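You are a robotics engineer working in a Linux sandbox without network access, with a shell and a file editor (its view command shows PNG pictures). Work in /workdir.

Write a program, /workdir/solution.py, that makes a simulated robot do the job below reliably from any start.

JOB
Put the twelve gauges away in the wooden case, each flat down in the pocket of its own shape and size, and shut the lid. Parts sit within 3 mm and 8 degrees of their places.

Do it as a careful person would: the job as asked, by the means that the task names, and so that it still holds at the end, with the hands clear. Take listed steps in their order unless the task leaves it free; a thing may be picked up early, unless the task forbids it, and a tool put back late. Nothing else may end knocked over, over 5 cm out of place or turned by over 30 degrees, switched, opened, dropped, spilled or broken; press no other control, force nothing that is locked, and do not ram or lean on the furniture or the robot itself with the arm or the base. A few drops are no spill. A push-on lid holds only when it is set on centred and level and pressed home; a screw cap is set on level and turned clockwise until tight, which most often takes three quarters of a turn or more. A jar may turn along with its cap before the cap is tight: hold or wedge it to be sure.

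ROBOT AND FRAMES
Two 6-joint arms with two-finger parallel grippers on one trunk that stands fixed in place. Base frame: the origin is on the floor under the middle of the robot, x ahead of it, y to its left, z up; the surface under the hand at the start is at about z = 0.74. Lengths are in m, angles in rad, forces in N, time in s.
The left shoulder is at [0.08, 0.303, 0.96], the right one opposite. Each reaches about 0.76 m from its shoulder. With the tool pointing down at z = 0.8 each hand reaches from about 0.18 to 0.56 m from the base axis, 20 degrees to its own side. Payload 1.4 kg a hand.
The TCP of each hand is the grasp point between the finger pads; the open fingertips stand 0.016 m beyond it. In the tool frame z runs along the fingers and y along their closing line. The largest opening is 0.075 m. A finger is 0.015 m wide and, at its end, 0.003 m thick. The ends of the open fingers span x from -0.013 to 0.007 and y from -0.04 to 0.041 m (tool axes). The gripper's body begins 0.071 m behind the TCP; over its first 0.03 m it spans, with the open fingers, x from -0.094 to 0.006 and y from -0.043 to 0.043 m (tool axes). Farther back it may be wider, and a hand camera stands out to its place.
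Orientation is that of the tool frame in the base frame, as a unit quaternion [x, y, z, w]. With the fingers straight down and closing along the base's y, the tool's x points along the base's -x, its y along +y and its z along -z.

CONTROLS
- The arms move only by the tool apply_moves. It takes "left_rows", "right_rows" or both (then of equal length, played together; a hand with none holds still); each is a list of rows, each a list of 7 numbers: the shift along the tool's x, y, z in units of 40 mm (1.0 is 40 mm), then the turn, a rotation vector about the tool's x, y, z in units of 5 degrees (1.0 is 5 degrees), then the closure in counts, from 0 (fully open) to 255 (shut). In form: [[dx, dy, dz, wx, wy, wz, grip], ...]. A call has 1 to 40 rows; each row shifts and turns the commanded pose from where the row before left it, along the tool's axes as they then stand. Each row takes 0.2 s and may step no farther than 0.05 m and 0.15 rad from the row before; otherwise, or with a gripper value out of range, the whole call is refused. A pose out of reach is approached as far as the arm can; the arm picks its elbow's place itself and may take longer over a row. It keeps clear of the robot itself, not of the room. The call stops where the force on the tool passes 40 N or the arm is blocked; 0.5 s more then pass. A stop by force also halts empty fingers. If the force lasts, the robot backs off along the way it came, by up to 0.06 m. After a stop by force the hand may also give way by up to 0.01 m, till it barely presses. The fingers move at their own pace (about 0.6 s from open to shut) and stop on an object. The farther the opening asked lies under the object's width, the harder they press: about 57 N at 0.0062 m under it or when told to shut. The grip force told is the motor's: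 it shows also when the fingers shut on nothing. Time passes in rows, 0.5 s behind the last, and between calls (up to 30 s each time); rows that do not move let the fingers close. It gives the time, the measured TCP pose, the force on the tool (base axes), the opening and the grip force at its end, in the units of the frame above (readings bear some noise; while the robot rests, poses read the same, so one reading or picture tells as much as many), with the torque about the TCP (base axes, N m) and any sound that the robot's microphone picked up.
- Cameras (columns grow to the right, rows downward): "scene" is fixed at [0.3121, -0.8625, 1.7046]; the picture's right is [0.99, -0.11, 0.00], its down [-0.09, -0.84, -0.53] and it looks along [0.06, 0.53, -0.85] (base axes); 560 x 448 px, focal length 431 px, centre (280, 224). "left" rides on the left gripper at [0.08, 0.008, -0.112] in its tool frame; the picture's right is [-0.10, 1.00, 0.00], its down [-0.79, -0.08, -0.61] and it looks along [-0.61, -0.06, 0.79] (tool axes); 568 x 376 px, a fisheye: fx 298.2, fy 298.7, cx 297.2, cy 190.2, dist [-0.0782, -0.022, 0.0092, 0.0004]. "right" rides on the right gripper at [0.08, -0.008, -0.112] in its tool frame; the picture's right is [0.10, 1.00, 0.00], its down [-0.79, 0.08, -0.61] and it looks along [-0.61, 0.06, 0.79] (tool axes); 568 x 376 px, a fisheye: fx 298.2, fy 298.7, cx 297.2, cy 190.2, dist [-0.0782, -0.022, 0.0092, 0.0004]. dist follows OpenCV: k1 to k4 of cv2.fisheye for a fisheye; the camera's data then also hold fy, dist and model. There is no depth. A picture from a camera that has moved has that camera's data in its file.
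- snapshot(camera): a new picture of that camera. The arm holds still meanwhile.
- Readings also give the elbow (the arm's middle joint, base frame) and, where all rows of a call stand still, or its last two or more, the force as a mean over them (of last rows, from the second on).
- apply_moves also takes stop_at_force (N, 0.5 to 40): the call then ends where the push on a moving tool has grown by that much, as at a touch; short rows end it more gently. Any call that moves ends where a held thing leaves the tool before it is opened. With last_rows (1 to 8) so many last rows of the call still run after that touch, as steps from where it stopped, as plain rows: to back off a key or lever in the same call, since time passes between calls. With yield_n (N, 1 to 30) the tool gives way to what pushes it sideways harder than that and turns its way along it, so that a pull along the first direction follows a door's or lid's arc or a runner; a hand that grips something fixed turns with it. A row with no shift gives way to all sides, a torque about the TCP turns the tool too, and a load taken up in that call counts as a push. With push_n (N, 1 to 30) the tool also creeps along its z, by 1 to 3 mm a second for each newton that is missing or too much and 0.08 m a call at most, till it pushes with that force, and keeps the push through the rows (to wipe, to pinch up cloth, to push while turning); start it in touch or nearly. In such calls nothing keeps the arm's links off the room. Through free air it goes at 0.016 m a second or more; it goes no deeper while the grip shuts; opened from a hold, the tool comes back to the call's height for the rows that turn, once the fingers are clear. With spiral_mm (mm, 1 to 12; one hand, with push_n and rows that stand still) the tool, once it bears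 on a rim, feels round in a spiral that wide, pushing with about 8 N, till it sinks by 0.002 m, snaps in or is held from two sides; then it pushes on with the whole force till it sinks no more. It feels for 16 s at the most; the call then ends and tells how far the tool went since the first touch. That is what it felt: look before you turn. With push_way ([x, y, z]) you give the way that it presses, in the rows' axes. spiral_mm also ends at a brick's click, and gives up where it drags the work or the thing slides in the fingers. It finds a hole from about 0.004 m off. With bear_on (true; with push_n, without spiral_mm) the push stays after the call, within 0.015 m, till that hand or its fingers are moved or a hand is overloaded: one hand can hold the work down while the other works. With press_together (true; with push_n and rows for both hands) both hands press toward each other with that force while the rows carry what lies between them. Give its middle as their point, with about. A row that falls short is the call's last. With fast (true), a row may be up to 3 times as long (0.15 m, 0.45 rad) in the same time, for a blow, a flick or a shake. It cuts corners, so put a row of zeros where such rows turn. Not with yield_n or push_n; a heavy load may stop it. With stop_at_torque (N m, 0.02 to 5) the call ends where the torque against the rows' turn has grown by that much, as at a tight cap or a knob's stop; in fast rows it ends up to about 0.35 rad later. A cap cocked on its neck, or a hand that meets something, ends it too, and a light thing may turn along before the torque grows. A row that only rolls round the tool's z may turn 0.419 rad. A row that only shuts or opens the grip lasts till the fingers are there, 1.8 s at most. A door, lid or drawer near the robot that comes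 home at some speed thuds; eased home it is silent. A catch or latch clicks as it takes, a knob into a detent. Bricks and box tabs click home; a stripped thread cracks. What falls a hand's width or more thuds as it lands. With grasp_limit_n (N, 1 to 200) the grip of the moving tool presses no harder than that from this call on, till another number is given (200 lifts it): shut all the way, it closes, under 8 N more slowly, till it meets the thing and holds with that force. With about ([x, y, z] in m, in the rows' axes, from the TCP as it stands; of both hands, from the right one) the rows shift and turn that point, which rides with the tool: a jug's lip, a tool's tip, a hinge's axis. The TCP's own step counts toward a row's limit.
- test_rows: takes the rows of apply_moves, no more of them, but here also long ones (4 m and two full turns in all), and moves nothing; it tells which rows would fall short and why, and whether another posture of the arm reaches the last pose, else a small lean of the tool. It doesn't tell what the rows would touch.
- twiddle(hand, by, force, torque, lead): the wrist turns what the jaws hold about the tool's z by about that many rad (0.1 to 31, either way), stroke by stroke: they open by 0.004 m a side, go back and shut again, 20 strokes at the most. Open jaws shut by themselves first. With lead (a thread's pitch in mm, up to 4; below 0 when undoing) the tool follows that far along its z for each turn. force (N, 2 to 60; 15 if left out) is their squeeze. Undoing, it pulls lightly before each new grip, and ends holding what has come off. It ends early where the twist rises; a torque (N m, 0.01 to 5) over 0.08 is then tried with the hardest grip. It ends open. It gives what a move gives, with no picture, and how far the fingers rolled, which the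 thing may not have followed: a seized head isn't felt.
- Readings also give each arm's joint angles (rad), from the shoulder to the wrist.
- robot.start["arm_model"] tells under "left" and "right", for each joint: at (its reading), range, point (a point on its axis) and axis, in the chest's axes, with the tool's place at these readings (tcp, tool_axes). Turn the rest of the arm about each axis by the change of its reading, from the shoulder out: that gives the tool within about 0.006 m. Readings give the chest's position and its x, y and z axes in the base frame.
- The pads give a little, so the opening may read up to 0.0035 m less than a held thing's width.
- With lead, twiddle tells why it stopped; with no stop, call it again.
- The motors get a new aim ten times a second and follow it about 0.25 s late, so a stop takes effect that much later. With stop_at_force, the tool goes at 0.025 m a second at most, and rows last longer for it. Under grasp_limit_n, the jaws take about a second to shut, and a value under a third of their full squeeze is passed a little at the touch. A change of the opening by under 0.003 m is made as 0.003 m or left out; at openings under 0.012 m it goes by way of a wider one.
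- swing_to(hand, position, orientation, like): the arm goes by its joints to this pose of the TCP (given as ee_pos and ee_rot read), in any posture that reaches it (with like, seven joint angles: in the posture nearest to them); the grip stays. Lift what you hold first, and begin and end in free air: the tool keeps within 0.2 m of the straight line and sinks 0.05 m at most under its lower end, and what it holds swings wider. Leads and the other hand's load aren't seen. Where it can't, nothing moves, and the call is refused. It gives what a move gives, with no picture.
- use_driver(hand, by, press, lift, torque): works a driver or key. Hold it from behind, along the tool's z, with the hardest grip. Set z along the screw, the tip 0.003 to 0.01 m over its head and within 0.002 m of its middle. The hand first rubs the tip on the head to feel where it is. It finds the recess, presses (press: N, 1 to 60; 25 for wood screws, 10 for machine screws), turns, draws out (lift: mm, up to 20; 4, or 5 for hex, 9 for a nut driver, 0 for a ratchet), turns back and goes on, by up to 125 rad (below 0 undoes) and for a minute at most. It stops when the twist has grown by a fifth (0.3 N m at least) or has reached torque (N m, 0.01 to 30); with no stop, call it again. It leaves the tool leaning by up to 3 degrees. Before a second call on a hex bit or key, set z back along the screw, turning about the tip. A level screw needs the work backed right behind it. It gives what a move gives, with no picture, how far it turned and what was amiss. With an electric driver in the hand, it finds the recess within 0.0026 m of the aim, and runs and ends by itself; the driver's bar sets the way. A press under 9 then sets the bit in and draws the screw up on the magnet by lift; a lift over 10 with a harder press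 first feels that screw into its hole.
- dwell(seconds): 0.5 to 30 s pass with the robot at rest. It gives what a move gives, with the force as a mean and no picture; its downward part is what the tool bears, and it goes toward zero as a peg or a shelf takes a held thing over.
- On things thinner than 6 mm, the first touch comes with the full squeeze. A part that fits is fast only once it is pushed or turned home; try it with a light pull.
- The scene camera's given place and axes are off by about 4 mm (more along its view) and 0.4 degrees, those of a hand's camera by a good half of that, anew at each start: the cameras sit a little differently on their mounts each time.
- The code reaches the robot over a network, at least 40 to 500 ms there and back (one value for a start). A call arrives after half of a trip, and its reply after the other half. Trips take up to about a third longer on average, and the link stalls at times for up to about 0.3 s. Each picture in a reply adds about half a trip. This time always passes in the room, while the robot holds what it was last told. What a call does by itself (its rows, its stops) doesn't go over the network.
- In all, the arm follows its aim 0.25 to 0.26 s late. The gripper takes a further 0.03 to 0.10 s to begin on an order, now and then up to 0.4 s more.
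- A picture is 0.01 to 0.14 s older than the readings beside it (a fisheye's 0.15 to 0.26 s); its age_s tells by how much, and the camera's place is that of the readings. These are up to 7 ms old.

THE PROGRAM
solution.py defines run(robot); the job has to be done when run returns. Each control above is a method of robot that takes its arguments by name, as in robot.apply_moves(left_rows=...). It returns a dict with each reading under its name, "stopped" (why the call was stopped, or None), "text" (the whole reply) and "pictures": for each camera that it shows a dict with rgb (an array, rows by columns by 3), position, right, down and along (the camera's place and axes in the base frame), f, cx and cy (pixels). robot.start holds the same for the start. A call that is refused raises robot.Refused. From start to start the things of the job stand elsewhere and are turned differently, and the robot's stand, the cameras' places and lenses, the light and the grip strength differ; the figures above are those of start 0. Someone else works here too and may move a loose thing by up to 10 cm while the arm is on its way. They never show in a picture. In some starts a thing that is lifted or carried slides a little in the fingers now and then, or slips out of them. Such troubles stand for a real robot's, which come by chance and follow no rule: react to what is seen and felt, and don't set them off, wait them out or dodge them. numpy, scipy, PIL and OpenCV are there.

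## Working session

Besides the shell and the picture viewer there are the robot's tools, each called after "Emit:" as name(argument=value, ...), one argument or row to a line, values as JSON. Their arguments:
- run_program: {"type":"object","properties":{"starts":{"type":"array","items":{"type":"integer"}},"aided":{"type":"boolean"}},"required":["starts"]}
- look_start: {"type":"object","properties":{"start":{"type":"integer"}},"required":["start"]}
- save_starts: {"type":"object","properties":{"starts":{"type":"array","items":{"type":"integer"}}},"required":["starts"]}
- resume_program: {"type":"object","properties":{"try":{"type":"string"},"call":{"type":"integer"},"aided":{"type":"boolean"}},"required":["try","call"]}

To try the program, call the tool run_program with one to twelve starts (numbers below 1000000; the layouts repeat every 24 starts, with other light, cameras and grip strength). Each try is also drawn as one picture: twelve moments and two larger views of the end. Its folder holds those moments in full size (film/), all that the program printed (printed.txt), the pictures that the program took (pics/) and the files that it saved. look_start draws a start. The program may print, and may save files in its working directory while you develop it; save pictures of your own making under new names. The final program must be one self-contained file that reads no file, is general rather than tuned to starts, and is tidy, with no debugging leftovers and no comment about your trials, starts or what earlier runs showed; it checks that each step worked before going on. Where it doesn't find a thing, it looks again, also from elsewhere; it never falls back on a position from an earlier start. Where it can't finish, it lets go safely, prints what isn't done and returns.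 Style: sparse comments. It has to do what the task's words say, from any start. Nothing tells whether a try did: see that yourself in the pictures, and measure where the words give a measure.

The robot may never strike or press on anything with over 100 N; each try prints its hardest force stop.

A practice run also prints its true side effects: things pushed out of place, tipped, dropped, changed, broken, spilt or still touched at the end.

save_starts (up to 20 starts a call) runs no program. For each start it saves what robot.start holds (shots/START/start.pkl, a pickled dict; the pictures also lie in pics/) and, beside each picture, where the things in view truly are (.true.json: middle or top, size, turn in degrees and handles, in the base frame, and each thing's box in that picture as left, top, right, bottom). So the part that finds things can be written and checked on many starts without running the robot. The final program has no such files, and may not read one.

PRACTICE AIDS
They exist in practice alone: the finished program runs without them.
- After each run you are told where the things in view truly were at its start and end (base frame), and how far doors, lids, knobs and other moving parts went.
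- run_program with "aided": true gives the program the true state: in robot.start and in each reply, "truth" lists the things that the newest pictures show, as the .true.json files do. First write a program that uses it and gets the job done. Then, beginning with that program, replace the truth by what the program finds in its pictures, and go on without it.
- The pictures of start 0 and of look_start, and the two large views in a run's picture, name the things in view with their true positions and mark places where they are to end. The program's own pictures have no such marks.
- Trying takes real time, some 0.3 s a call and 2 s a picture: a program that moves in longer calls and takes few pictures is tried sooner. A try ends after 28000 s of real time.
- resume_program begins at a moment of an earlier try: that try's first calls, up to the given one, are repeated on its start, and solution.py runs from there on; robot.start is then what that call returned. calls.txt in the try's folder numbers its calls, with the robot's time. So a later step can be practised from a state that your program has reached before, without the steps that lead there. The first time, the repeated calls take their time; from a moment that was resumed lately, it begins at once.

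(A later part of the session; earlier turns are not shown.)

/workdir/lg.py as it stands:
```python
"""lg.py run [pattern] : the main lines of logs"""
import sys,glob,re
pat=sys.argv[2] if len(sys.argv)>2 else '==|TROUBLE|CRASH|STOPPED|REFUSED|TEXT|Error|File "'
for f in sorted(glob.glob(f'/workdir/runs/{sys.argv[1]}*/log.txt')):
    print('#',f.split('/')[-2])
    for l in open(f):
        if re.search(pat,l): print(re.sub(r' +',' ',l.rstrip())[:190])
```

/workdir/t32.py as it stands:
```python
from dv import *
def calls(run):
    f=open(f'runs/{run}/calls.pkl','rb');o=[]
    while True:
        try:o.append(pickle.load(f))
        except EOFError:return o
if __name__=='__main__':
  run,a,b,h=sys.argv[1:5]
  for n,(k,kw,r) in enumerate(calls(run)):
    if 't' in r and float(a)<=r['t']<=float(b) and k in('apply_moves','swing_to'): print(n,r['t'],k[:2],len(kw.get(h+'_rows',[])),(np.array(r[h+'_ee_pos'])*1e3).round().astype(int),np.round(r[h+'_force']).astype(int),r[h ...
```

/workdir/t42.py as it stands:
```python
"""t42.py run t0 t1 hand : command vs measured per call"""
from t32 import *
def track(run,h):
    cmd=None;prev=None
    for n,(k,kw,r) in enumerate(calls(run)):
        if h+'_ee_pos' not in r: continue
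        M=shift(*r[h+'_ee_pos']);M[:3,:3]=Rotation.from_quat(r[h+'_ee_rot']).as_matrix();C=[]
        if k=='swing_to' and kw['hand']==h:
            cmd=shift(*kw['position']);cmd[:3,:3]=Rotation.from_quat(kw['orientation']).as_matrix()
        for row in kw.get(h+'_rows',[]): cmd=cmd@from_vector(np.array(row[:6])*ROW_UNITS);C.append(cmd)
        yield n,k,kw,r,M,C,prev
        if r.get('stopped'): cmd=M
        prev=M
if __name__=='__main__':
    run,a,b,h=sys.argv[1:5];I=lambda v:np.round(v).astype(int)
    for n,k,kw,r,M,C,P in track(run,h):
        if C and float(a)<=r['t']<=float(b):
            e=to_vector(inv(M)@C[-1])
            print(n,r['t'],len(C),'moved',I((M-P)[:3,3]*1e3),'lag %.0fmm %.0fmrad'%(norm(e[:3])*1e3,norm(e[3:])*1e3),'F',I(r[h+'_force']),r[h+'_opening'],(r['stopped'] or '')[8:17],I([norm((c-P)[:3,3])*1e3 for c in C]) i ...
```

Emit:
run_program(
  starts=[77,84,85,86,87,88,89,90,91,92,93,94],
  aided=true,
)

```text
start 77: the program ran to its end; ended at 1705 s after 719 calls; force stops 0; side effects: none; picture: runs/019_start77/film.png
truly, at the start (base frame, m): gauge case middle [0.569, 0.0, 0.756], turned -8.0 degrees; long gauge block middle [0.27, 0.262, 0.752], turned 102.0 degrees; medium gauge block middle [0.317, -0.305, 0.752], turned 84.0 degrees; short gauge block middle [0.375, 0.336, 0.752], turned 43.0 degrees; vee block middle [0.309, 0.048, 0.754], turned 21.0 degrees; large ring gauge middle [0.516, -0.223, 0.752], turned -56.0 degrees; medium ring gauge middle [0.308, 0.437, 0.752], turned -41.0 degrees; small ring gauge middle [0.539, -0.303, 0.752], turned 117.0 degrees; hexagon gauge middle [0.399, 0.194, 0.752], turned -93.0 degrees; angle gauge middle [0.292, -0.071, 0.752], turned 49.0 degrees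; large master sphere middle [0.657, 0.24, 0.773], turned 123.0 degrees; medium master sphere middle [0.539, 0.423, 0.757], turned 91.0 degrees; small master sphere middle [0.551, 0.335, 0.754], turned 40.0 degrees; gauge case lid middle [0.594, 0.169, 0.863], turned to 112.0 degrees (shut 0.0, open 112.0); sphere rest middle [0.637, 0.236, 0.746], turned -82.0 degrees
truly, at the end (base frame, m): gauge case middle [0.572, 0.022, 0.756], turned -4.0 degrees; long gauge block middle [0.461, -0.039, 0.772], turned 176.0 degrees; medium gauge block middle [0.546, -0.044, 0.772], turned -4.0 degrees; short gauge block middle [0.613, -0.048, 0.772], turned 176.0 degrees; vee block middle [0.683, -0.049, 0.774], turned 176.0 degrees; large ring gauge middle [0.461, 0.025, 0.772], turned -59.0 degrees; medium ring gauge middle [0.546, 0.019, 0.772], turned 15.0 degrees; small ring gauge middle [0.619, 0.015, 0.772], turned 143.0 degrees; hexagon gauge middle [0.687, 0.015, 0.772], turned -64.0 degrees; angle gauge middle [0.691, 0.08, 0.772], turned -4.0 degrees; large master sphere middle [0.465, 0.098, 0.78], turned 84.0 degrees; medium master sphere middle [0.542, 0.092, 0.778], turned -47.0 degrees; small master sphere middle [0.613, 0.088, 0.776], turned -79.0 degrees
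truly, parts that move: gauge case lid turns from 0 (shut) to 112 (open) degrees: 112 at the start, -0 to 112 on the way, -0 at the end
All twelve gauges are in their pockets and the lid is shut.

start 84: the program ran to its end; ended at 870 s after 392 calls; force stops 0; side effects: none; picture: runs/019_start84/film.png
truly, at the start (base frame, m): gauge case middle [0.479, -0.056, 0.756], turned -71.0 degrees; long gauge block middle [0.337, 0.359, 0.752], turned -161.0 degrees; medium gauge block middle [0.396, -0.377, 0.752], turned -135.0 degrees; short gauge block middle [0.497, 0.425, 0.752], turned -81.0 degrees; vee block middle [0.375, -0.462, 0.754], turned 153.0 degrees; large ring gauge middle [0.595, -0.336, 0.752], turned -133.0 degrees; medium ring gauge middle [0.26, 0.29, 0.752], turned 97.0 degrees; small ring gauge middle [0.303, -0.309, 0.752], turned -54.0 degrees; hexagon gauge middle [0.401, 0.272, 0.752], turned 41.0 degrees; angle gauge middle [0.287, -0.169, 0.752], turned 99.0 degrees; large master sphere middle [0.637, 0.25, 0.761], turned -143.0 degrees; medium master sphere middle [0.664, 0.395, 0.757], turned -163.0 degrees; small master sphere middle [0.423, 0.417, 0.754], turned -127.0 degrees; sphere rest middle [0.53, 0.266, 0.746], turned -90.0 degrees
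truly, at the end (base frame, m): gauge case middle [0.458, -0.053, 0.756], turned -78.0 degrees; long gauge block middle [0.37, 0.04, 0.772], turned 101.0 degrees; medium gauge block middle [0.388, -0.045, 0.772], turned -79.0 degrees; short gauge block middle [0.401, -0.11, 0.772], turned 101.0 degrees; vee block middle [0.419, -0.179, 0.774], turned -78.0 degrees; large ring gauge middle [0.431, 0.056, 0.772], turned -77.0 degrees; medium ring gauge middle [0.449, -0.028, 0.772], turned 153.0 degrees; small ring gauge middle [0.463, -0.098, 0.772], turned 32.0 degrees; hexagon gauge middle [0.481, -0.166, 0.772], turned -18.0 degrees; angle gauge middle [0.547, -0.152, 0.772], turned -78.0 degrees; large master sphere middle [0.504, 0.071, 0.78], turned 99.0 degrees; medium master sphere middle [0.518, -0.004, 0.778], turned 36.0 degrees; small master sphere middle [0.531, -0.074, 0.776], turned -168.0 degrees; sphere rest middle [0.53, 0.266, 0.746], turned -90.0 degrees; gauge case lid middle [0.458, -0.053, 0.798], turned to -0.0 degrees (shut 0.0, open 112.0)
truly, parts that move: gauge case lid turns from 0 (shut) to 112 (open) degrees: 112 at the start, -0 to 112 on the way, -0 at the end
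All twelve gauges are in their pockets and the lid is shut.

start 85: the program ran to its end; ended at 1122 s after 504 calls; force stops 0; side effects: none; picture: runs/019_start85/film.png
truly, at the start (base frame, m): gauge case middle [0.427, 0.014, 0.756], turned -88.0 degrees; long gauge block middle [0.321, 0.366, 0.752], turned 24.0 degrees; medium gauge block middle [0.602, -0.141, 0.752], turned 162.0 degrees; short gauge block middle [0.362, 0.25, 0.752], turned -127.0 degrees; vee block middle [0.481, -0.291, 0.754], turned 176.0 degrees; large ring gauge middle [0.689, -0.173, 0.752], turned -140.0 degrees; medium ring gauge middle [0.643, 0.277, 0.752], turned 83.0 degrees; small ring gauge middle [0.372, -0.403, 0.752], turned 164.0 degrees; hexagon gauge middle [0.466, 0.334, 0.752], turned -161.0 degrees; angle gauge middle [0.55, -0.337, 0.752], turned -27.0 degrees; large master sphere middle [0.458, 0.261, 0.761], turned 179.0 degrees; medium master sphere middle [0.29, 0.289, 0.757], turned -84.0 degrees; small master sphere middle [0.334, 0.441, 0.754], turned 138.0 degrees; sphere rest middle [0.53, 0.316, 0.746], turned -90.0 degrees; gauge case lid middle [0.598, 0.018, 0.863], turned to 112.0 degrees (shut 0.0, open 112.0)
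truly, at the end (base frame, m): gauge case middle [0.427, 0.014, 0.756], turned -88.0 degrees; long gauge block middle [0.356, 0.12, 0.772], turned -88.0 degrees; medium gauge block middle [0.359, 0.034, 0.772], turned -88.0 degrees; short gauge block middle [0.361, -0.034, 0.772], turned -88.0 degrees; vee block middle [0.366, -0.104, 0.774], turned -88.0 degrees; large ring gauge middle [0.42, 0.126, 0.772], turned -124.0 degrees; medium ring gauge middle [0.422, 0.04, 0.772], turned 54.0 degrees; small ring gauge middle [0.424, -0.033, 0.772], turned -95.0 degrees; hexagon gauge middle [0.431, -0.103, 0.772], turned -148.0 degrees; angle gauge middle [0.497, -0.1, 0.772], turned -88.0 degrees; large master sphere middle [0.492, 0.127, 0.78], turned 75.0 degrees; medium master sphere middle [0.494, 0.05, 0.778], turned 157.0 degrees; small master sphere middle [0.496, -0.021, 0.776], turned -41.0 degrees; sphere rest middle [0.53, 0.316, 0.746], turned -90.0 degrees
truly, parts that move: gauge case lid turns from 0 (shut) to 112 (open) degrees: 112 at the start, -0 to 112 on the way, -0 at the end
All twelve gauges are in their pockets and the lid is shut.

start 86: the program ran to its end; ended at 1886 s after 741 calls; force stops 0; side effects: none; picture: runs/019_start86/film.png
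truly, at the start (base frame, m): gauge case middle [0.485, -0.11, 0.756], turned -171.0 degrees; long gauge block middle [0.302, 0.36, 0.752], turned 29.0 degrees; medium gauge block middle [0.295, -0.298, 0.752], turned -143.0 degrees; short gauge block middle [0.173, 0.191, 0.752], turned -158.0 degrees; vee block middle [0.205, -0.249, 0.754], turned 162.0 degrees; large ring gauge middle [0.249, -0.463, 0.752], turned 81.0 degrees; medium ring gauge middle [0.341, 0.276, 0.752], turned 177.0 degrees; small ring gauge middle [0.3, -0.378, 0.752], turned -28.0 degrees; hexagon gauge middle [0.246, 0.277, 0.752], turned 44.0 degrees; angle gauge middle [0.372, -0.29, 0.752], turned 34.0 degrees; large master sphere middle [0.44, 0.402, 0.761], turned 91.0 degrees; medium master sphere middle [0.23, 0.116, 0.757], turned -77.0 degrees; small master sphere middle [0.49, 0.096, 0.754], turned 82.0 degrees; sphere rest middle [0.43, 0.266, 0.746], turned -90.0 degrees; gauge case lid middle [0.512, -0.279, 0.863], turned to 112.0 degrees (shut 0.0, open 112.0)
truly, at the end (base frame, m): gauge case middle [0.485, -0.11, 0.756], turned -171.0 degrees; long gauge block middle [0.581, -0.025, 0.772], turned -171.0 degrees; medium gauge block middle [0.495, -0.039, 0.772], turned 9.0 degrees; short gauge block middle [0.43, -0.049, 0.772], turned -171.0 degrees; vee block middle [0.361, -0.065, 0.774], turned -171.0 degrees; large ring gauge middle [0.594, -0.087, 0.772], turned 90.0 degrees; medium ring gauge middle [0.509, -0.1, 0.772], turned 6.0 degrees; small ring gauge middle [0.439, -0.112, 0.772], turned -34.0 degrees; hexagon gauge middle [0.37, -0.129, 0.772], turned -51.0 degrees; angle gauge middle [0.381, -0.194, 0.772], turned -171.0 degrees; large master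 sphere middle [0.608, -0.159, 0.78], turned 95.0 degrees; medium master sphere middle [0.532, -0.171, 0.778], turned -22.0 degrees; small master sphere middle [0.46, -0.184, 0.776], turned 113.0 degrees; sphere rest middle [0.43, 0.266, 0.746], turned -90.0 degrees; gauge case lid middle [0.485, -0.109, 0.798], turned to -0.0 degrees (shut 0.0, open 112.0)
truly, parts that move: gauge case lid turns from 0 (shut) to 112 (open) degrees: 112 at the start, -0 to 112 on the way, -0 at the end
All twelve gauges are in their pockets and the lid is shut.

start 87: the program ran to its end; ended at 1079 s after 533 calls; force stops 0; side effects: none; picture: runs/019_start87/film.png
truly, at the start (base frame, m): gauge case middle [0.54, -0.149, 0.756], turned -76.0 degrees; long gauge block middle [0.341, 0.07, 0.752], turned 133.0 degrees; medium gauge block middle [0.558, -0.44, 0.752], turned 180.0 degrees; short gauge block middle [0.499, 0.255, 0.752], turned -19.0 degrees; vee block middle [0.334, -0.105, 0.754], turned 23.0 degrees; large ring gauge middle [0.337, -0.511, 0.752], turned 161.0 degrees; medium ring gauge middle [0.336, -0.022, 0.752], turned 21.0 degrees; small ring gauge middle [0.53, -0.56, 0.752], turned -108.0 degrees; hexagon gauge middle [0.354, 0.181, 0.752], turned -66.0 degrees; angle gauge middle [0.349, -0.257, 0.752], turned -150.0 degrees; large master sphere middle [0.64, 0.297, 0.761], turned 75.0 degrees; medium master sphere middle [0.737, 0.174, 0.757], turned 121.0 degrees; small master sphere middle [0.479, 0.081, 0.754], turned -96.0 degrees; display unit middle [0.467, 0.712, 0.762], turned -94.0 degrees; test ball middle [0.541, 0.712, 0.764], turned -90.0 degrees; rubber ring middle [0.541, 0.712, 0.744], turned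 180.0 degrees
truly, at the end (base frame, m): gauge case middle [0.532, -0.16, 0.756], turned -78.0 degrees; long gauge block middle [0.444, -0.069, 0.772], turned 102.0 degrees; medium gauge block middle [0.461, -0.153, 0.772], turned 102.0 degrees; short gauge block middle [0.475, -0.217, 0.772], turned -79.0 degrees; vee block middle [0.494, -0.286, 0.774], turned -78.0 degrees; large ring gauge middle [0.505, -0.051, 0.772], turned 143.0 degrees; medium ring gauge middle [0.522, -0.135, 0.772], turned -88.0 degrees; small ring gauge middle [0.537, -0.205, 0.772], turned -52.0 degrees; hexagon gauge middle [0.556, -0.273, 0.772], turned -138.0 degrees; angle gauge middle [0.621, -0.26, 0.772], turned -78.0 degrees; large master sphere middle [0.577, -0.037, 0.78], turned 43.0 degrees; medium master sphere middle [0.591, -0.111, 0.778], turned 108.0 degrees; small master sphere middle [0.607, -0.18, 0.776], turned 2.0 degrees; gauge case lid middle [0.532, -0.16, 0.798], turned to -0.0 degrees (shut 0.0, open 112.0)
truly, parts that move: gauge case lid turns from 0 (shut) to 112 (open) degrees: 112 at the start, -0 to 112 on the way, -0 at the end
All twelve gauges are in their pockets and the lid is shut.

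start 88: the program ran to its end; ended at 955 s after 432 calls; force stops 0; side effects: none; picture: runs/019_start88/film.png
truly, at the start (base frame, m): gauge case middle [0.465, -0.148, 0.756], turned -92.0 degrees; long gauge block middle [0.416, 0.057, 0.752], turned -168.0 degrees; medium gauge block middle [0.362, -0.448, 0.752], turned -26.0 degrees; short gauge block middle [0.332, 0.102, 0.752], turned -113.0 degrees; vee block middle [0.548, -0.57, 0.754], turned 105.0 degrees; large ring gauge middle [0.639, -0.328, 0.752], turned 20.0 degrees; medium ring gauge middle [0.37, 0.286, 0.752], turned -67.0 degrees; small ring gauge middle [0.441, -0.439, 0.752], turned -173.0 degrees; hexagon gauge middle [0.513, 0.126, 0.752], turned -71.0 degrees; angle gauge middle [0.391, -0.605, 0.752], turned 2.0 degrees; large master sphere middle [0.674, 0.23, 0.761], turned -143.0 degrees; medium master sphere middle [0.426, 0.142, 0.757], turned 92.0 degrees; small master sphere middle [0.47, 0.269, 0.754], turned -133.0 degrees; sphere rest middle [0.58, 0.166, 0.746], turned -90.0 degrees; gauge case lid middle [0.636, -0.154, 0.863], turned to 112.0 degrees (shut 0.0, open 112.0)
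truly, at the end (base frame, m): gauge case middle [0.466, -0.148, 0.756], turned -92.0 degrees; long gauge block middle [0.402, -0.037, 0.772], turned 88.0 degrees; medium gauge block middle [0.398, -0.124, 0.772], turned 88.0 degrees; short gauge block middle [0.395, -0.19, 0.772], turned -92.0 degrees; vee block middle [0.397, -0.262, 0.774], turned 88.0 degrees; large ring gauge middle [0.466, -0.036, 0.772], turned 168.0 degrees; medium ring gauge middle [0.461, -0.121, 0.772], turned -113.0 degrees; small ring gauge middle [0.459, -0.194, 0.772], turned -97.0 degrees; hexagon gauge middle [0.462, -0.264, 0.772], turned -92.0 degrees; angle gauge middle [0.527, -0.266, 0.772], turned -92.0 degrees; large master sphere middle [0.539, -0.038, 0.78], turned -175.0 degrees; medium master sphere middle [0.536, -0.114, 0.778], turned 177.0 degrees; small master sphere middle [0.531, -0.185, 0.776], turned -147.0 degrees; gauge case lid middle [0.465, -0.148, 0.798], turned to -0.0 degrees (shut 0.0, open 112.0)
truly, parts that move: gauge case lid turns from 0 (shut) to 112 (open) degrees: 112 at the start, -0 to 112 on the way, -0 at the end
All twelve gauges are in their pockets and the lid is shut.

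start 89: the program ran to its end; ended at 1150 s after 550 calls; force stops 0; side effects: none; picture: runs/019_start89/film.png
truly, at the start (base frame, m): gauge case middle [0.524, -0.091, 0.756], turned -167.0 degrees; long gauge block middle [0.631, 0.341, 0.752], turned 93.0 degrees; medium gauge block middle [0.611, -0.346, 0.752], turned 82.0 degrees; short gauge block middle [0.474, 0.319, 0.752], turned -7.0 degrees; vee block middle [0.328, -0.296, 0.754], turned 115.0 degrees; large ring gauge middle [0.441, -0.374, 0.752], turned -62.0 degrees; medium ring gauge middle [0.408, 0.135, 0.752], turned -167.0 degrees; small ring gauge middle [0.453, -0.456, 0.752], turned -77.0 degrees; hexagon gauge middle [0.323, 0.169, 0.752], turned -163.0 degrees; angle gauge middle [0.332, -0.528, 0.752], turned 136.0 degrees; large master sphere middle [0.372, 0.311, 0.761], turned 168.0 degrees; medium master sphere middle [0.491, 0.131, 0.757], turned -130.0 degrees; small master sphere middle [0.653, 0.186, 0.754], turned -123.0 degrees; gauge case lid middle [0.563, -0.258, 0.863], turned to 112.0 degrees (shut 0.0, open 112.0); display unit middle [0.467, 0.762, 0.762], turned -94.0 degrees; sphere rest middle [0.58, 0.216, 0.746], turned -90.0 degrees
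truly, at the end (base frame, m): gauge case middle [0.524, -0.091, 0.756], turned -167.0 degrees; long gauge block middle [0.614, 0.0, 0.772], turned 13.0 degrees; medium gauge block middle [0.53, -0.019, 0.772], turned 13.0 degrees; short gauge block middle [0.464, -0.035, 0.772], turned -166.0 degrees; vee block middle [0.396, -0.055, 0.774], turned -167.0 degrees; large ring gauge middle [0.631, -0.061, 0.772], turned -109.0 degrees; medium ring gauge middle [0.547, -0.08, 0.772], turned 175.0 degrees; small ring gauge middle [0.477, -0.097, 0.772], turned 12.0 degrees; hexagon gauge middle [0.41, -0.117, 0.772], turned 73.0 degrees; angle gauge middle [0.424, -0.182, 0.772], turned -167.0 degrees; large master sphere middle [0.648, -0.13, 0.78], turned 115.0 degrees; medium master sphere middle [0.575, -0.149, 0.778], turned -64.0 degrees; small master sphere middle [0.504, -0.164, 0.776], turned -155.0 degrees; gauge case lid middle [0.524, -0.09, 0.798], turned to -0.0 degrees (shut 0.0, open 112.0)
truly, parts that move: gauge case lid turns from 0 (shut) to 112 (open) degrees: 112 at the start, -0 to 112 on the way, -0 at the end
All twelve gauges are in their pockets and the lid is shut.

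start 90: the program ran to its end; ended at 852 s after 396 calls; force stops 0; side effects: none; picture: runs/019_start90/film.png
truly, at the start (base frame, m): gauge case middle [0.465, 0.061, 0.756], turned -81.0 degrees; long gauge block middle [0.456, 0.343, 0.752], turned -3.0 degrees; medium gauge block middle [0.486, -0.279, 0.752], turned -13.0 degrees; short gauge block middle [0.35, 0.528, 0.752], turned 73.0 degrees; vee block middle [0.398, -0.214, 0.754], turned -127.0 degrees; large ring gauge middle [0.598, -0.205, 0.752], turned 21.0 degrees; medium ring gauge middle [0.341, 0.433, 0.752], turned 156.0 degrees; small ring gauge middle [0.508, -0.202, 0.752], turned -102.0 degrees; hexagon gauge middle [0.542, 0.5, 0.752], turned 75.0 degrees; angle gauge middle [0.358, -0.366, 0.752], turned 111.0 degrees; large master sphere middle [0.365, 0.292, 0.761], turned 105.0 degrees; medium master sphere middle [0.504, 0.351, 0.757], turned -51.0 degrees; small master sphere middle [0.409, 0.498, 0.754], turned -64.0 degrees; sphere rest middle [0.565, 0.344, 0.746], turned -103.0 degrees; gauge case lid middle [0.634, 0.089, 0.863], turned to 112.0 degrees (shut 0.0, open 112.0)
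truly, at the end (base frame, m): gauge case middle [0.465, 0.061, 0.756], turned -81.0 degrees; long gauge block middle [0.379, 0.156, 0.772], turned 99.0 degrees; medium gauge block middle [0.394, 0.071, 0.772], turned 98.0 degrees; short gauge block middle [0.406, 0.005, 0.772], turned -80.0 degrees; vee block middle [0.42, -0.064, 0.774], turned -81.0 degrees; large ring gauge middle [0.442, 0.171, 0.772], turned 60.0 degrees; medium ring gauge middle [0.456, 0.085, 0.772], turned 31.0 degrees; small ring gauge middle [0.467, 0.014, 0.772], turned 73.0 degrees; hexagon gauge middle [0.484, -0.054, 0.772], turned -141.0 degrees; angle gauge middle [0.548, -0.042, 0.772], turned -80.0 degrees; large master sphere middle [0.512, 0.182, 0.78], turned 9.0 degrees; medium master sphere middle [0.527, 0.107, 0.778], turned -172.0 degrees; small master sphere middle [0.538, 0.037, 0.776], turned 125.0 degrees; sphere rest middle [0.565, 0.344, 0.746], turned -103.0 degrees; gauge case lid middle [0.464, 0.061, 0.798], turned to -0.0 degrees (shut 0.0, open 112.0)
truly, parts that move: gauge case lid turns from 0 (shut) to 112 (open) degrees: 112 at the start, -0 to 112 on the way, -0 at the end
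All twelve gauges are in their pockets and the lid is shut.

start 91: the program ran to its end; ended at 1319 s after 598 calls; force stops 1, the hardest at 40 N; side effects: none; picture: runs/019_start91/film.png
truly, at the start (base frame, m): gauge case middle [0.638, -0.336, 0.756], turned 96.0 degrees; long gauge block middle [0.335, 0.094, 0.752], turned -91.0 degrees; medium gauge block middle [0.532, -0.611, 0.752], turned 103.0 degrees; short gauge block middle [0.397, 0.056, 0.752], turned -38.0 degrees; vee block middle [0.363, -0.26, 0.754], turned 36.0 degrees; large ring gauge middle [0.455, -0.461, 0.752], turned -83.0 degrees; medium ring gauge middle [0.46, -0.051, 0.752], turned -77.0 degrees; small ring gauge middle [0.369, -0.694, 0.752], turned -89.0 degrees; hexagon gauge middle [0.352, -0.13, 0.752], turned -128.0 degrees; angle gauge middle [0.393, -0.587, 0.752], turned -142.0 degrees; large master sphere middle [0.533, 0.143, 0.761], turned 13.0 degrees; medium master sphere middle [0.713, 0.049, 0.757], turned 134.0 degrees; small master sphere middle [0.436, 0.145, 0.754], turned -115.0 degrees; gauge case lid middle [0.468, -0.353, 0.863], turned to 112.0 degrees (shut 0.0, open 112.0); display unit middle [0.467, 0.562, 0.762], turned -94.0 degrees; test ball middle [0.541, 0.562, 0.764], turned -90.0 degrees
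truly, at the end (base frame, m): gauge case middle [0.638, -0.336, 0.756], turned 96.0 degrees; long gauge block middle [0.471, 0.172, 0.752], turned -114.0 degrees; medium gauge block middle [0.708, -0.351, 0.772], turned 95.0 degrees; short gauge block middle [0.701, -0.284, 0.772], turned -85.0 degrees; vee block middle [0.69, -0.213, 0.774], turned 95.0 degrees; large ring gauge middle [0.654, -0.446, 0.772], turned -13.0 degrees; medium ring gauge middle [0.646, -0.361, 0.772], turned -130.0 degrees; small ring gauge middle [0.639, -0.289, 0.772], turned -58.0 degrees; hexagon gauge middle [0.626, -0.22, 0.772], turned -24.0 degrees; angle gauge middle [0.56, -0.227, 0.772], turned 96.0 degrees; large master sphere middle [0.582, -0.455, 0.78], turned 52.0 degrees; medium master sphere middle [0.572, -0.379, 0.778], turned 131.0 degrees; small master sphere middle [0.568, -0.306, 0.776], turned 89.0 degrees; gauge case lid middle [0.468, -0.353, 0.863], turned to 112.0 degrees (shut 0.0, open 112.0); sphere rest middle [0.58, 0.016, 0.746], turned -90.0 degrees
truly, parts that move: gauge case lid turns from 0 (shut) to 112 (open) degrees: 112 at the start, 46.6 to 112 on the way, 112 at the end
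CRASH 11

start 92: the program ran to its end; ended at 1132 s after 529 calls; force stops 0; side effects: none; picture: runs/019_start92/film.png
truly, at the start (base frame, m): gauge case middle [0.429, -0.08, 0.756], turned -100.0 degrees; long gauge block middle [0.618, 0.189, 0.752], turned -42.0 degrees; medium gauge block middle [0.453, -0.436, 0.752], turned -176.0 degrees; short gauge block middle [0.294, 0.167, 0.752], turned -109.0 degrees; vee block middle [0.39, -0.318, 0.754], turned -57.0 degrees; large ring gauge middle [0.431, -0.57, 0.752], turned -24.0 degrees; medium ring gauge middle [0.286, 0.247, 0.752], turned 111.0 degrees; small ring gauge middle [0.632, -0.24, 0.752], turned -65.0 degrees; hexagon gauge middle [0.359, 0.22, 0.752], turned 167.0 degrees; angle gauge middle [0.257, -0.098, 0.752], turned 83.0 degrees; large master sphere middle [0.521, 0.222, 0.773], turned -93.0 degrees; medium master sphere middle [0.618, 0.34, 0.757], turned -151.0 degrees; small master sphere middle [0.464, 0.356, 0.754], turned 6.0 degrees; sphere rest middle [0.541, 0.219, 0.746], turned -89.0 degrees; gauge case lid middle [0.598, -0.11, 0.863], turned to 112.0 degrees (shut 0.0, open 112.0)
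truly, at the end (base frame, m): gauge case middle [0.429, -0.08, 0.756], turned -100.0 degrees; long gauge block middle [0.382, 0.038, 0.772], turned -100.0 degrees; medium gauge block middle [0.367, -0.046, 0.772], turned -100.0 degrees; short gauge block middle [0.355, -0.113, 0.772], turned -101.0 degrees; vee block middle [0.345, -0.183, 0.774], turned 79.0 degrees; large ring gauge middle [0.445, 0.031, 0.772], turned -110.0 degrees; medium ring gauge middle [0.429, -0.053, 0.772], turned -20.0 degrees; small ring gauge middle [0.416, -0.124, 0.772], turned -38.0 degrees; hexagon gauge middle [0.409, -0.194, 0.772], turned 80.0 degrees; angle gauge middle [0.473, -0.205, 0.772], turned -100.0 degrees; large master sphere middle [0.517, 0.018, 0.78], turned 136.0 degrees; medium master sphere middle [0.503, -0.056, 0.778], turned 57.0 degrees; small master sphere middle [0.489, -0.127, 0.776], turned -32.0 degrees; gauge case lid middle [0.429, -0.08, 0.798], turned to -0.0 degrees (shut 0.0, open 112.0); sphere rest middle [0.541, 0.219, 0.746], turned -89.0 degrees
truly, parts that move: gauge case lid turns from 0 (shut) to 112 (open) degrees: 112 at the start, -0 to 112 on the way, -0 at the end
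All twelve gauges are in their pockets and the lid is shut.

start 93: the program ran to its end; ended at 1528 s after 623 calls; force stops 0; side effects: none; picture: runs/019_start93/film.png
truly, at the start (base frame, m): gauge case middle [0.634, -0.007, 0.756], turned 175.0 degrees; long gauge block middle [0.393, 0.223, 0.752], turned 4.0 degrees; medium gauge block middle [0.53, -0.173, 0.752], turned 145.0 degrees; short gauge block middle [0.393, 0.291, 0.752], turned 15.0 degrees; vee block middle [0.456, -0.346, 0.754], turned -52.0 degrees; large ring gauge middle [0.605, -0.339, 0.752], turned -177.0 degrees; medium ring gauge middle [0.547, 0.431, 0.752], turned -99.0 degrees; small ring gauge middle [0.329, -0.271, 0.752], turned -161.0 degrees; hexagon gauge middle [0.337, 0.362, 0.752], turned -177.0 degrees; angle gauge middle [0.332, -0.154, 0.752], turned -23.0 degrees; large master sphere middle [0.48, 0.315, 0.761], turned 97.0 degrees; medium master sphere middle [0.473, 0.392, 0.757], turned -25.0 degrees; small master sphere middle [0.334, 0.155, 0.754], turned -37.0 degrees; sphere rest middle [0.58, 0.266, 0.746], turned -90.0 degrees; gauge case lid middle [0.618, -0.177, 0.863], turned to 112.0 degrees (shut 0.0, open 112.0)
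truly, at the end (base frame, m): gauge case middle [0.632, -0.007, 0.756], turned 175.0 degrees; long gauge block middle [0.745, 0.051, 0.772], turned -5.0 degrees; medium gauge block middle [0.66, 0.059, 0.772], turned 175.0 degrees; short gauge block middle [0.594, 0.065, 0.772], turned -6.0 degrees; vee block middle [0.522, 0.067, 0.774], turned 174.0 degrees; large ring gauge middle [0.743, -0.013, 0.772], turned -168.0 degrees; medium ring gauge middle [0.658, -0.004, 0.772], turned -163.0 degrees; small ring gauge middle [0.587, 0.002, 0.772], turned 162.0 degrees; hexagon gauge middle [0.516, 0.004, 0.772], turned -125.0 degrees; angle gauge middle [0.511, -0.062, 0.772], turned 175.0 degrees; large master sphere middle [0.737, -0.085, 0.78], turned 40.0 degrees; medium master sphere middle [0.661, -0.079, 0.778], turned -139.0 degrees; small master sphere middle [0.59, -0.072, 0.776], turned 150.0 degrees
truly, parts that move: gauge case lid turns from 0 (shut) to 112 (open) degrees: 112 at the start, -0 to 112 on the way, -0 at the end
All twelve gauges are in their pockets and the lid is shut.

start 94: the program ran to its end; ended at 1417 s after 673 calls; force stops 0; side effects: none; picture: runs/019_start94/film.png
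truly, at the start (base frame, m): gauge case middle [0.419, -0.117, 0.756], turned -90.0 degrees; long gauge block middle [0.246, 0.057, 0.752], turned -23.0 degrees; medium gauge block middle [0.619, -0.219, 0.752], turned 92.0 degrees; short gauge block middle [0.652, -0.019, 0.752], turned 93.0 degrees; vee block middle [0.31, -0.454, 0.754], turned 73.0 degrees; large ring gauge middle [0.251, -0.339, 0.752], turned 137.0 degrees; medium ring gauge middle [0.229, 0.209, 0.752], turned -107.0 degrees; small ring gauge middle [0.27, -0.526, 0.752], turned -34.0 degrees; hexagon gauge middle [0.338, 0.345, 0.752], turned -96.0 degrees; angle gauge middle [0.252, -0.244, 0.752], turned -132.0 degrees; large master sphere middle [0.316, 0.254, 0.761], turned 150.0 degrees; medium master sphere middle [0.353, 0.168, 0.757], turned -112.0 degrees; small master sphere middle [0.401, 0.237, 0.754], turned -114.0 degrees; sphere rest middle [0.48, 0.216, 0.746], turned -90.0 degrees; gauge case lid middle [0.59, -0.117, 0.863], turned to 112.0 degrees (shut 0.0, open 112.0)
truly, at the end (base frame, m): gauge case middle [0.416, -0.115, 0.756], turned -91.0 degrees; long gauge block middle [0.351, -0.006, 0.772], turned -91.0 degrees; medium gauge block middle [0.349, -0.091, 0.772], turned 89.0 degrees; short gauge block middle [0.348, -0.158, 0.772], turned 89.0 degrees; vee block middle [0.349, -0.229, 0.774], turned 88.0 degrees; large ring gauge middle [0.414, -0.003, 0.772], turned -73.0 degrees; medium ring gauge middle [0.413, -0.089, 0.772], turned 131.0 degrees; small ring gauge middle [0.41, -0.162, 0.772], turned 55.0 degrees; hexagon gauge middle [0.414, -0.231, 0.772], turned -151.0 degrees; angle gauge middle [0.48, -0.232, 0.772], turned -91.0 degrees;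 large master sphere middle [0.486, -0.006, 0.78], turned 29.0 degrees; medium master sphere middle [0.486, -0.08, 0.778], turned -45.0 degrees; small master sphere middle [0.483, -0.154, 0.776], turned -55.0 degrees; gauge case lid middle [0.416, -0.115, 0.798], turned to -0.0 degrees (shut 0.0, open 112.0); sphere rest middle [0.48, 0.216, 0.746], turned -90.0 degrees
truly, parts that move: gauge case lid turns from 0 (shut) to 112 (open) degrees: 112 at the start, -0 to 112 on the way, -0 at the end
All twelve gauges are in their pockets and the lid is shut.
```

```bash
cd /workdir; python3 lg.py 019 'TROUBLE|STOPPED|CRASH|REFUSED|TEXT|== seek|turn over|SystemError' | cut -c1-150
```

```text
# 019_start77
 182.0 TROUBLE the angle gauge is not where it was @prepare>clear_the_way>transfer>pick>take
 325.5 STOPPED call 114 stopped in row 7 (right hand): the arm was blocked; the commanded pose is now the measured one
 333.6 STOPPED call 118 stopped in row 6 (right hand): the arm was blocked; the commanded pose is now the measured one
 548.8 TEXT left hand out of reach, approached as far as the arm can: row 1 (row 1: the arm is stretched; short by 0.01 m and 0.0 rad)
 549.7 TROUBLE out of reach @slide_home>stroke>go>park>travel>send
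 687.4 STOPPED call 281 stopped in row 6 (left hand): the held thing left the tool; the commanded pose is now the measured one
 688.4 TROUBLE stopped in row 6 (left hand): the held thing left the tool; the comman @<lambda>>stow>transfer>set_down>lower>approach>send
 695.2 == seek short gauge block False
 702.8 == seek short gauge block False
 713.9 TROUBLE the short gauge block is not where it was @<lambda>>stow>transfer>pick>take
 723.5 == seek short gauge block False
 729.2 == seek short gauge block False
1161.5 TROUBLE the large master sphere is not to be seen @<lambda>>stow>transfer>pick>take
1176.0 == seek short gauge block False
1182.2 == seek short gauge block (np.float64(1.0), array([ 2.5, -2.8, 0. ]))
1195.2 == seek large master sphere False
1203.0 == seek large master sphere False
1277.3 == seek large master sphere False
1284.4 == seek large master sphere False
1401.0 == seek large master sphere False
1406.4 == seek large master sphere False
# 019_start84
 47.9 TROUBLE the case has not come any nearer to its goal @prepare>stroke
 416.1 STOPPED call 183 stopped in row 7 (left hand): the held thing left the tool; the commanded pose is now the measured one
 417.0 TROUBLE stopped in row 7 (left hand): the held thing left the tool; the comman @<lambda>>stow>transfer>pick>take>follow>send
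 422.4 == seek hexagon gauge (np.float64(1.0), array([1.9, 0.9, 0. ]))
# 019_start85
# 019_start86
 350.7 TROUBLE the long gauge block is not where it was @<lambda>>stow>transfer>pick>take
 808.6 TROUBLE the vee block is not to be seen @<lambda>>stow>transfer>pick>take
 817.1 == seek vee block False
 824.0 == seek vee block False
 870.7 == seek vee block (np.float64(1.0), array([ 3.4, 2.9, -0. ]))
1000.2 TROUBLE the vee block is not to be seen @<lambda>>stow>transfer>pick>take
1015.3 == seek vee block (np.float64(-0.0), array([-0.5, -1.2, -2. ]))
1015.3 == turn over vee block [ 0. 1. -0.] False 33 9.681205402879286
1030.5 TROUBLE the vee block is not to be seen @<lambda>>stow>transfer>turn_over>take
1047.6 == seek vee block (np.float64(1.0), array([0.5, 0.6, 0. ]))
# 019_start87
 44.0 STOPPED call 16 stopped in row 7 (right hand): the held thing left the tool; the commanded pose is now the measured one
 45.0 TROUBLE stopped in row 7 (right hand): the held thing left the tool; the comma @prepare>clear_the_way>transfer>pick>take>follow>send
 49.1 == seek angle gauge (np.float64(1.0), array([-1.4, 2.1, -0. ]))
 353.6 TROUBLE the medium master sphere is not to be seen @<lambda>>stow>transfer>pick>take
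 360.0 == seek medium master sphere (np.float64(1.0), array([-15.3, -25.5, -0.5]))
# 019_start88
 122.7 TEXT right hand out of reach, approached as far as the arm can: row 6 (row 6: the arm would meet the robot's body; short by 0.005 m and 0.0 rad
 625.9 STOPPED call 277 stopped in row 6 (right hand): the held thing left the tool; the commanded pose is now the measured one
 626.8 TROUBLE stopped in row 6 (right hand): the held thing left the tool; the comma @<lambda>>stow>transfer>insert>carry_to>go>travel>send
 631.7 == seek small ring gauge (np.float64(1.0), array([-2. , 0.5, 0. ]))
 668.5 STOPPED call 300 stopped in row 13 (right hand): the held thing left the tool; the commanded pose is now the measured one
 669.4 TROUBLE stopped in row 13 (right hand): the held thing left the tool; the comm @<lambda>>stow>transfer>insert>lower>approach>send
 679.9 == seek small ring gauge (np.float64(1.0), array([-0.4, 0.3, -0.1]))
 946.8 TEXT right hand out of reach, approached as far as the arm can: row 7 (row 7: the arm would meet the robot's body; short by 0.004 m and 0.0 rad
# 019_start89
 345.7 STOPPED call 155 stopped in row 5 (left hand): the held thing left the tool; the commanded pose is now the measured one
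 346.5 TROUBLE stopped in row 5 (left hand): the held thing left the tool; the comman @<lambda>>stow>transfer>insert>carry_to>go>travel>send
 351.5 == seek short gauge block False
 356.9 == seek short gauge block False
 378.8 TROUBLE the short gauge block is not to be seen @<lambda>>stow>transfer>pick>take
 385.4 == seek short gauge block (np.float64(-0.0), array([-1.2, -1.9, -0. ]))
 385.4 == turn over short gauge block [ 1. 0. -0.] True 20 0.5133740685208145
 426.9 == seek short gauge block (np.float64(1.0), array([ 0.7, -1.5, 0. ]))
# 019_start90
 372.8 STOPPED call 170 stopped in row 10 (right hand): the held thing left the tool; the commanded pose is now the measured one
 373.6 TROUBLE stopped in row 10 (right hand): the held thing left the tool; the comm @<lambda>>stow>transfer>insert>carry_to>go>travel>send
 379.1 == seek vee block (np.float64(1.0), array([ 1.5, -0.4, 0. ]))
 566.9 STOPPED call 271 stopped in row 19 (left hand): the held thing left the tool; the commanded pose is now the measured one
 567.8 TROUBLE stopped in row 19 (left hand): the held thing left the tool; the comma @<lambda>>stow>transfer>insert>carry_to>go>travel>send
 571.5 == seek long gauge block (np.float64(1.0), array([-2.1, -0. , 3.1]))
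# 019_start91
 274.3 STOPPED call 112 stopped in row 9 (right hand): the held thing left the tool; the commanded pose is now the measured one
 275.1 TROUBLE stopped in row 9 (right hand): the held thing left the tool; the comma @<lambda>>stow>transfer>insert>carry_to>go>travel>send
 286.5 == seek long gauge block (np.float64(1.0), array([2.1, 0.1, 0. ]))
 311.1 STOPPED call 130 stopped in row 7 (left hand): the held thing left the tool; the commanded pose is now the measured one
 311.9 TROUBLE stopped in row 7 (left hand): the held thing left the tool; the comman @<lambda>>stow>transfer>pick>take>follow>send
 321.4 == seek long gauge block (np.float64(1.0), array([ 3.1, -0.8, 0. ]))
 442.3 STOPPED call 193 stopped in row 3 (right hand): the force on the tool passed its limit at 40 N (the readings are from after the stop); the comm
 443.0 TROUBLE stopped in row 3 (right hand): the force on the tool passed its limit @<lambda>>stow>transfer>pick>take>look_from>go>travel>send
 778.0 TROUBLE the hexagon gauge is turned another way @<lambda>>stow>transfer>pick>take
 885.4 STOPPED call 401 stopped in row 7 (right hand): the held thing left the tool; the commanded pose is now the measured one
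 886.2 TROUBLE stopped in row 7 (right hand): the held thing left the tool; the comma @<lambda>>stow>transfer>pick>take>follow>send
 898.0 == seek angle gauge (np.float64(-0.0), array([-0. , 2.9, -0. ]))
 898.0 == turn over angle gauge [ 0. 1. -0.] True 25 1.177209506068746
 955.0 == seek angle gauge (np.float64(0.0), array([ 2.1, -2.1, 0. ]))
 955.0 == turn over angle gauge [1. 0. 0.] True 17 1.179241395500111
1011.7 == seek angle gauge (np.float64(1.0), array([-0.7, 1. , 0. ]))
1301.1 TROUBLE the case cannot be slid any nearer to its goal @prepare>stroke>plan
1302.5 TROUBLE the case cannot be slid any nearer to its goal @prepare>stroke>plan
1303.6 TROUBLE the case cannot be slid any nearer to its goal @prepare>stroke>plan
1304.7 TROUBLE the case cannot be slid any nearer to its goal @prepare>stroke>plan
1305.8 TROUBLE the case cannot be slid any nearer to its goal @prepare>stroke>plan
1306.9 TROUBLE the case cannot be slid any nearer to its goal @prepare>stroke>plan
1308.0 TROUBLE the case cannot be slid any nearer to its goal @prepare>stroke>plan
1309.4 TROUBLE the case cannot be slid any nearer to its goal @prepare>stroke>plan
1310.5 TROUBLE the case cannot be slid any nearer to its goal @prepare>stroke>plan
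1311.6 TROUBLE the case cannot be slid any nearer to its goal @prepare>stroke>plan
1312.8 TROUBLE the case cannot be slid any nearer to its goal @prepare>stroke>plan
1313.9 TROUBLE the case cannot be slid any nearer to its goal @prepare>stroke>plan
1315.0 TROUBLE the case cannot be slid any nearer to its goal @prepare>stroke>plan
1316.3 TROUBLE the case cannot be slid any nearer to its goal @prepare>stroke>plan
1317.4 TROUBLE the case cannot be slid any nearer to its goal @prepare>stroke>plan
1318.6 TROUBLE the case cannot be slid any nearer to its goal @prepare>stroke>plan
1318.6 CRASH Traceback (most recent call last):
 if _LOG[1]>LIMIT[0] or len(_TR)>LIMIT[1]: raise SystemError('cut off')
SystemError: cut off
# 019_start92
 721.5 TROUBLE the hand does not get to its place @<lambda>>stow>transfer>pick>take>close_in
 962.8 TROUBLE the large master sphere is not to be seen @<lambda>>stow>transfer>pick>take
 967.8 == seek large master sphere False
 973.6 == seek large master sphere False
# 019_start93
 304.8 TROUBLE the large ring gauge is not to be seen @<lambda>>stow>transfer>pick>take
 312.6 == seek large ring gauge False
 319.0 == seek large ring gauge (np.float64(1.0), array([1.2, 3.8, 0. ]))
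 704.4 STOPPED call 278 stopped in row 10 (left hand): the arm was blocked; the commanded pose is now the measured one
 709.9 STOPPED call 280 stopped in row 15 (left hand): the arm was blocked; the commanded pose is now the measured one
 715.2 STOPPED call 282 stopped in row 14 (left hand): the arm was blocked; the commanded pose is now the measured one
 720.4 STOPPED call 284 stopped in row 14 (left hand): the arm was blocked; the commanded pose is now the measured one
 748.9 STOPPED call 301 stopped in row 10 (left hand): the arm was blocked; the commanded pose is now the measured one
 754.1 STOPPED call 303 stopped in row 14 (left hand): the arm was blocked; the commanded pose is now the measured one
 759.2 STOPPED call 305 stopped in row 13 (left hand): the arm was blocked; the commanded pose is now the measured one
 766.5 STOPPED call 308 stopped in row 8 (left hand): the arm was blocked; the commanded pose is now the measured one
1517.9 TEXT heard: thud
# 019_start94
 868.5 TROUBLE the hexagon gauge is not where it was @<lambda>>stow>transfer>pick>take
```

```bash
cd /workdir && cat seg.sh; python3 lg.py 019_start91 '== ' | cut -c1-110 | sed 's/cpu.*//'; ./seg.sh 019_start91 415 452 | cut -c1-150; python3 t42.py 019_start91 420 450 right
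```

```text
# seg.sh run t0 t1 [exclude]
awk -v a=$2 -v b=$3 '$1>=a && $1<=b' runs/$1/log.txt | grep -Ev "${4:-fit case|settle}" | tr -s ' ' | sed 's/\[ /[/g; s/\. /  /g; s/\.\]/]/g; s/ \]/]/g' | tr -s ' ' | cut -c1-120 | awk '/ pic /{printf "\n%d %s:",$1,$3;next}{$1="";printf "%s",$0}'; echo
# 019_start91
 68.9 == prepare [-0. 0. 0.] 
 68.9 == lid right [111.5 45.6] 0.05 [ 0. -223.5 14. ]
 114.0 == large ring gauge right tilt -8 cost 9.1 [360. -40.] 
 161.7 == lid right [ 46.5 112. ] 0.05 [ 0. -223.5 14. ]
 200.2 == long gauge block left tilt -8 cost 11.7 [360. 200.] 
 249.1 == long gauge block right tilt 44 cost 9.1 None 
 286.5 == seek long gauge block (np.float64(1.0), array([2.1, 0.1, 0. ]))
 286.5 == long gauge block left tilt 0 cost 13.1 [440. 240.] 
 321.4 == seek long gauge block (np.float64(1.0), array([ 3.1, -0.8, 0. ]))
 321.4 == medium gauge block right tilt 40 cost 8.2 None 
 389.7 == short gauge block right tilt 36 cost 7.6 None 
 438.4 == vee block right tilt 44 cost 9.4 None 
 445.8 == vee block right tilt 44 cost 10.9 None 
 503.5 == large ring gauge right tilt 28 cost 6.1 None 
 549.0 == medium ring gauge right tilt 24 cost 5.4 None 
 612.1 == small ring gauge right tilt -24 cost 3.1 None 
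 765.7 == hexagon gauge right tilt -20 cost 3.0 None 
 779.1 == hexagon gauge right tilt -20 cost 3.9 None 
 855.3 == angle gauge right tilt -16 cost 2.5 None 
 898.0 == seek angle gauge (np.float64(-0.0), array([-0. , 2.9, -0. ]))
 898.0 == turn over angle gauge [ 0. 1. -0.] True 25 1.177209506068746
 955.0 == seek angle gauge (np.float64(0.0), array([ 2.1, -2.1, 0. ]))
 955.0 == turn over angle gauge [1. 0. 0.] True 17 1.179241395500111
1011.7 == seek angle gauge (np.float64(1.0), array([-0.7, 1. , 0. ]))
1011.7 == small master sphere right tilt 0 cost 2.4 None 
1069.5 == medium master sphere left tilt 0 cost 6.6 [360. 40.] 
1128.6 == medium master sphere right tilt 0 cost 1.4 None 
1179.5 == large master sphere right tilt 0 cost 2.5 None 
1249.8 == angle gauge right tilt -16 cost 5.1 None 
1301.1 == prepare [ 4.9 38.3 -195.6] 
1302.5 == prepare [ 4.9 38.3 -195.6] 
1303.6 == prepare [ 4.9 38.3 -195.6] 
1304.7 == prepare [ 4.9 38.3 -195.6] 
1305.8 == prepare [ 4.9 38.3 -195.6] 
1306.9 == prepare [ 4.9 38.3 -195.6] 
1308.0 == prepare [ 4.9 38.3 -195.6] 
1309.4 == prepare [ 4.9 38.3 -195.6] 
1310.5 == prepare [ 4.9 38.3 -195.6] 
1311.6 == prepare [ 4.9 38.3 -195.6] 
1312.8 == prepare [ 4.9 38.3 -195.6] 
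1313.9 == prepare [ 4.9 38.3 -195.6] 
1315.0 == prepare [ 4.9 38.3 -195.6] 
1316.3 == prepare [ 4.9 38.3 -195.6] 
1317.4 == prepare [ 4.9 38.3 -195.6] 
1318.6 == prepare [ 4.9 38.3 -195.6] 
1318.6 == end 11 111.28765444033567 

421 47: fit gauge 5/6 [-0.1 0 0.1 3.5 -1.8 -0.1] rehearsal [0.1 -0.8 -9.7 12.4 5.3 5.8] pushed [-12 -1.7]
431 48: down 0 [-0.2 -1.6 0.2 -10.1 -1.6 0.4] [0.1 -0.1 0 ] False 0.99 [0.3 0.6]
438 49: SITS short gauge block 0.82 19 [-0.3 -0.2 0.1 -0.1 -0 -7.6] [0.1 -0.1 0 ] == vee block right tilt 44 cost 9.4 None cpu 62 mem 193/2096 extra 1
180 420.6 24 moved [  0   3 -28] lag 9mm 29mrad F [ 9 -1  0] 0.0311  
183 428.8 32 moved [-1 -1  7] lag 6mm 24mrad F [ 5 -1  0] 0.0311  
184 430.8 7 moved [ -1   0 -12] lag 7mm 25mrad F [10  0  2] 0.0311  
187 433.0 2 moved [ 0  0 -1] lag 14mm 12mrad F [-15  -1   1] 0.0311  
188 434.1 2 moved [ 1  0 -1] lag 12mm 14mrad F [-8  0  1] 0.0403  
189 436.3 8 moved [-7  0 19] lag 17mm 44mrad F [-6  0 -1] 0.0403  
193 442.3 40 moved [-10  -1 -12] lag 333mm 1063mrad F [ 3 -1  0] 0.075 in row 3  
196 445.8 7 moved [-8 -1 44] lag 9mm 13mrad F [ 0  1 -1] 0.075  
```

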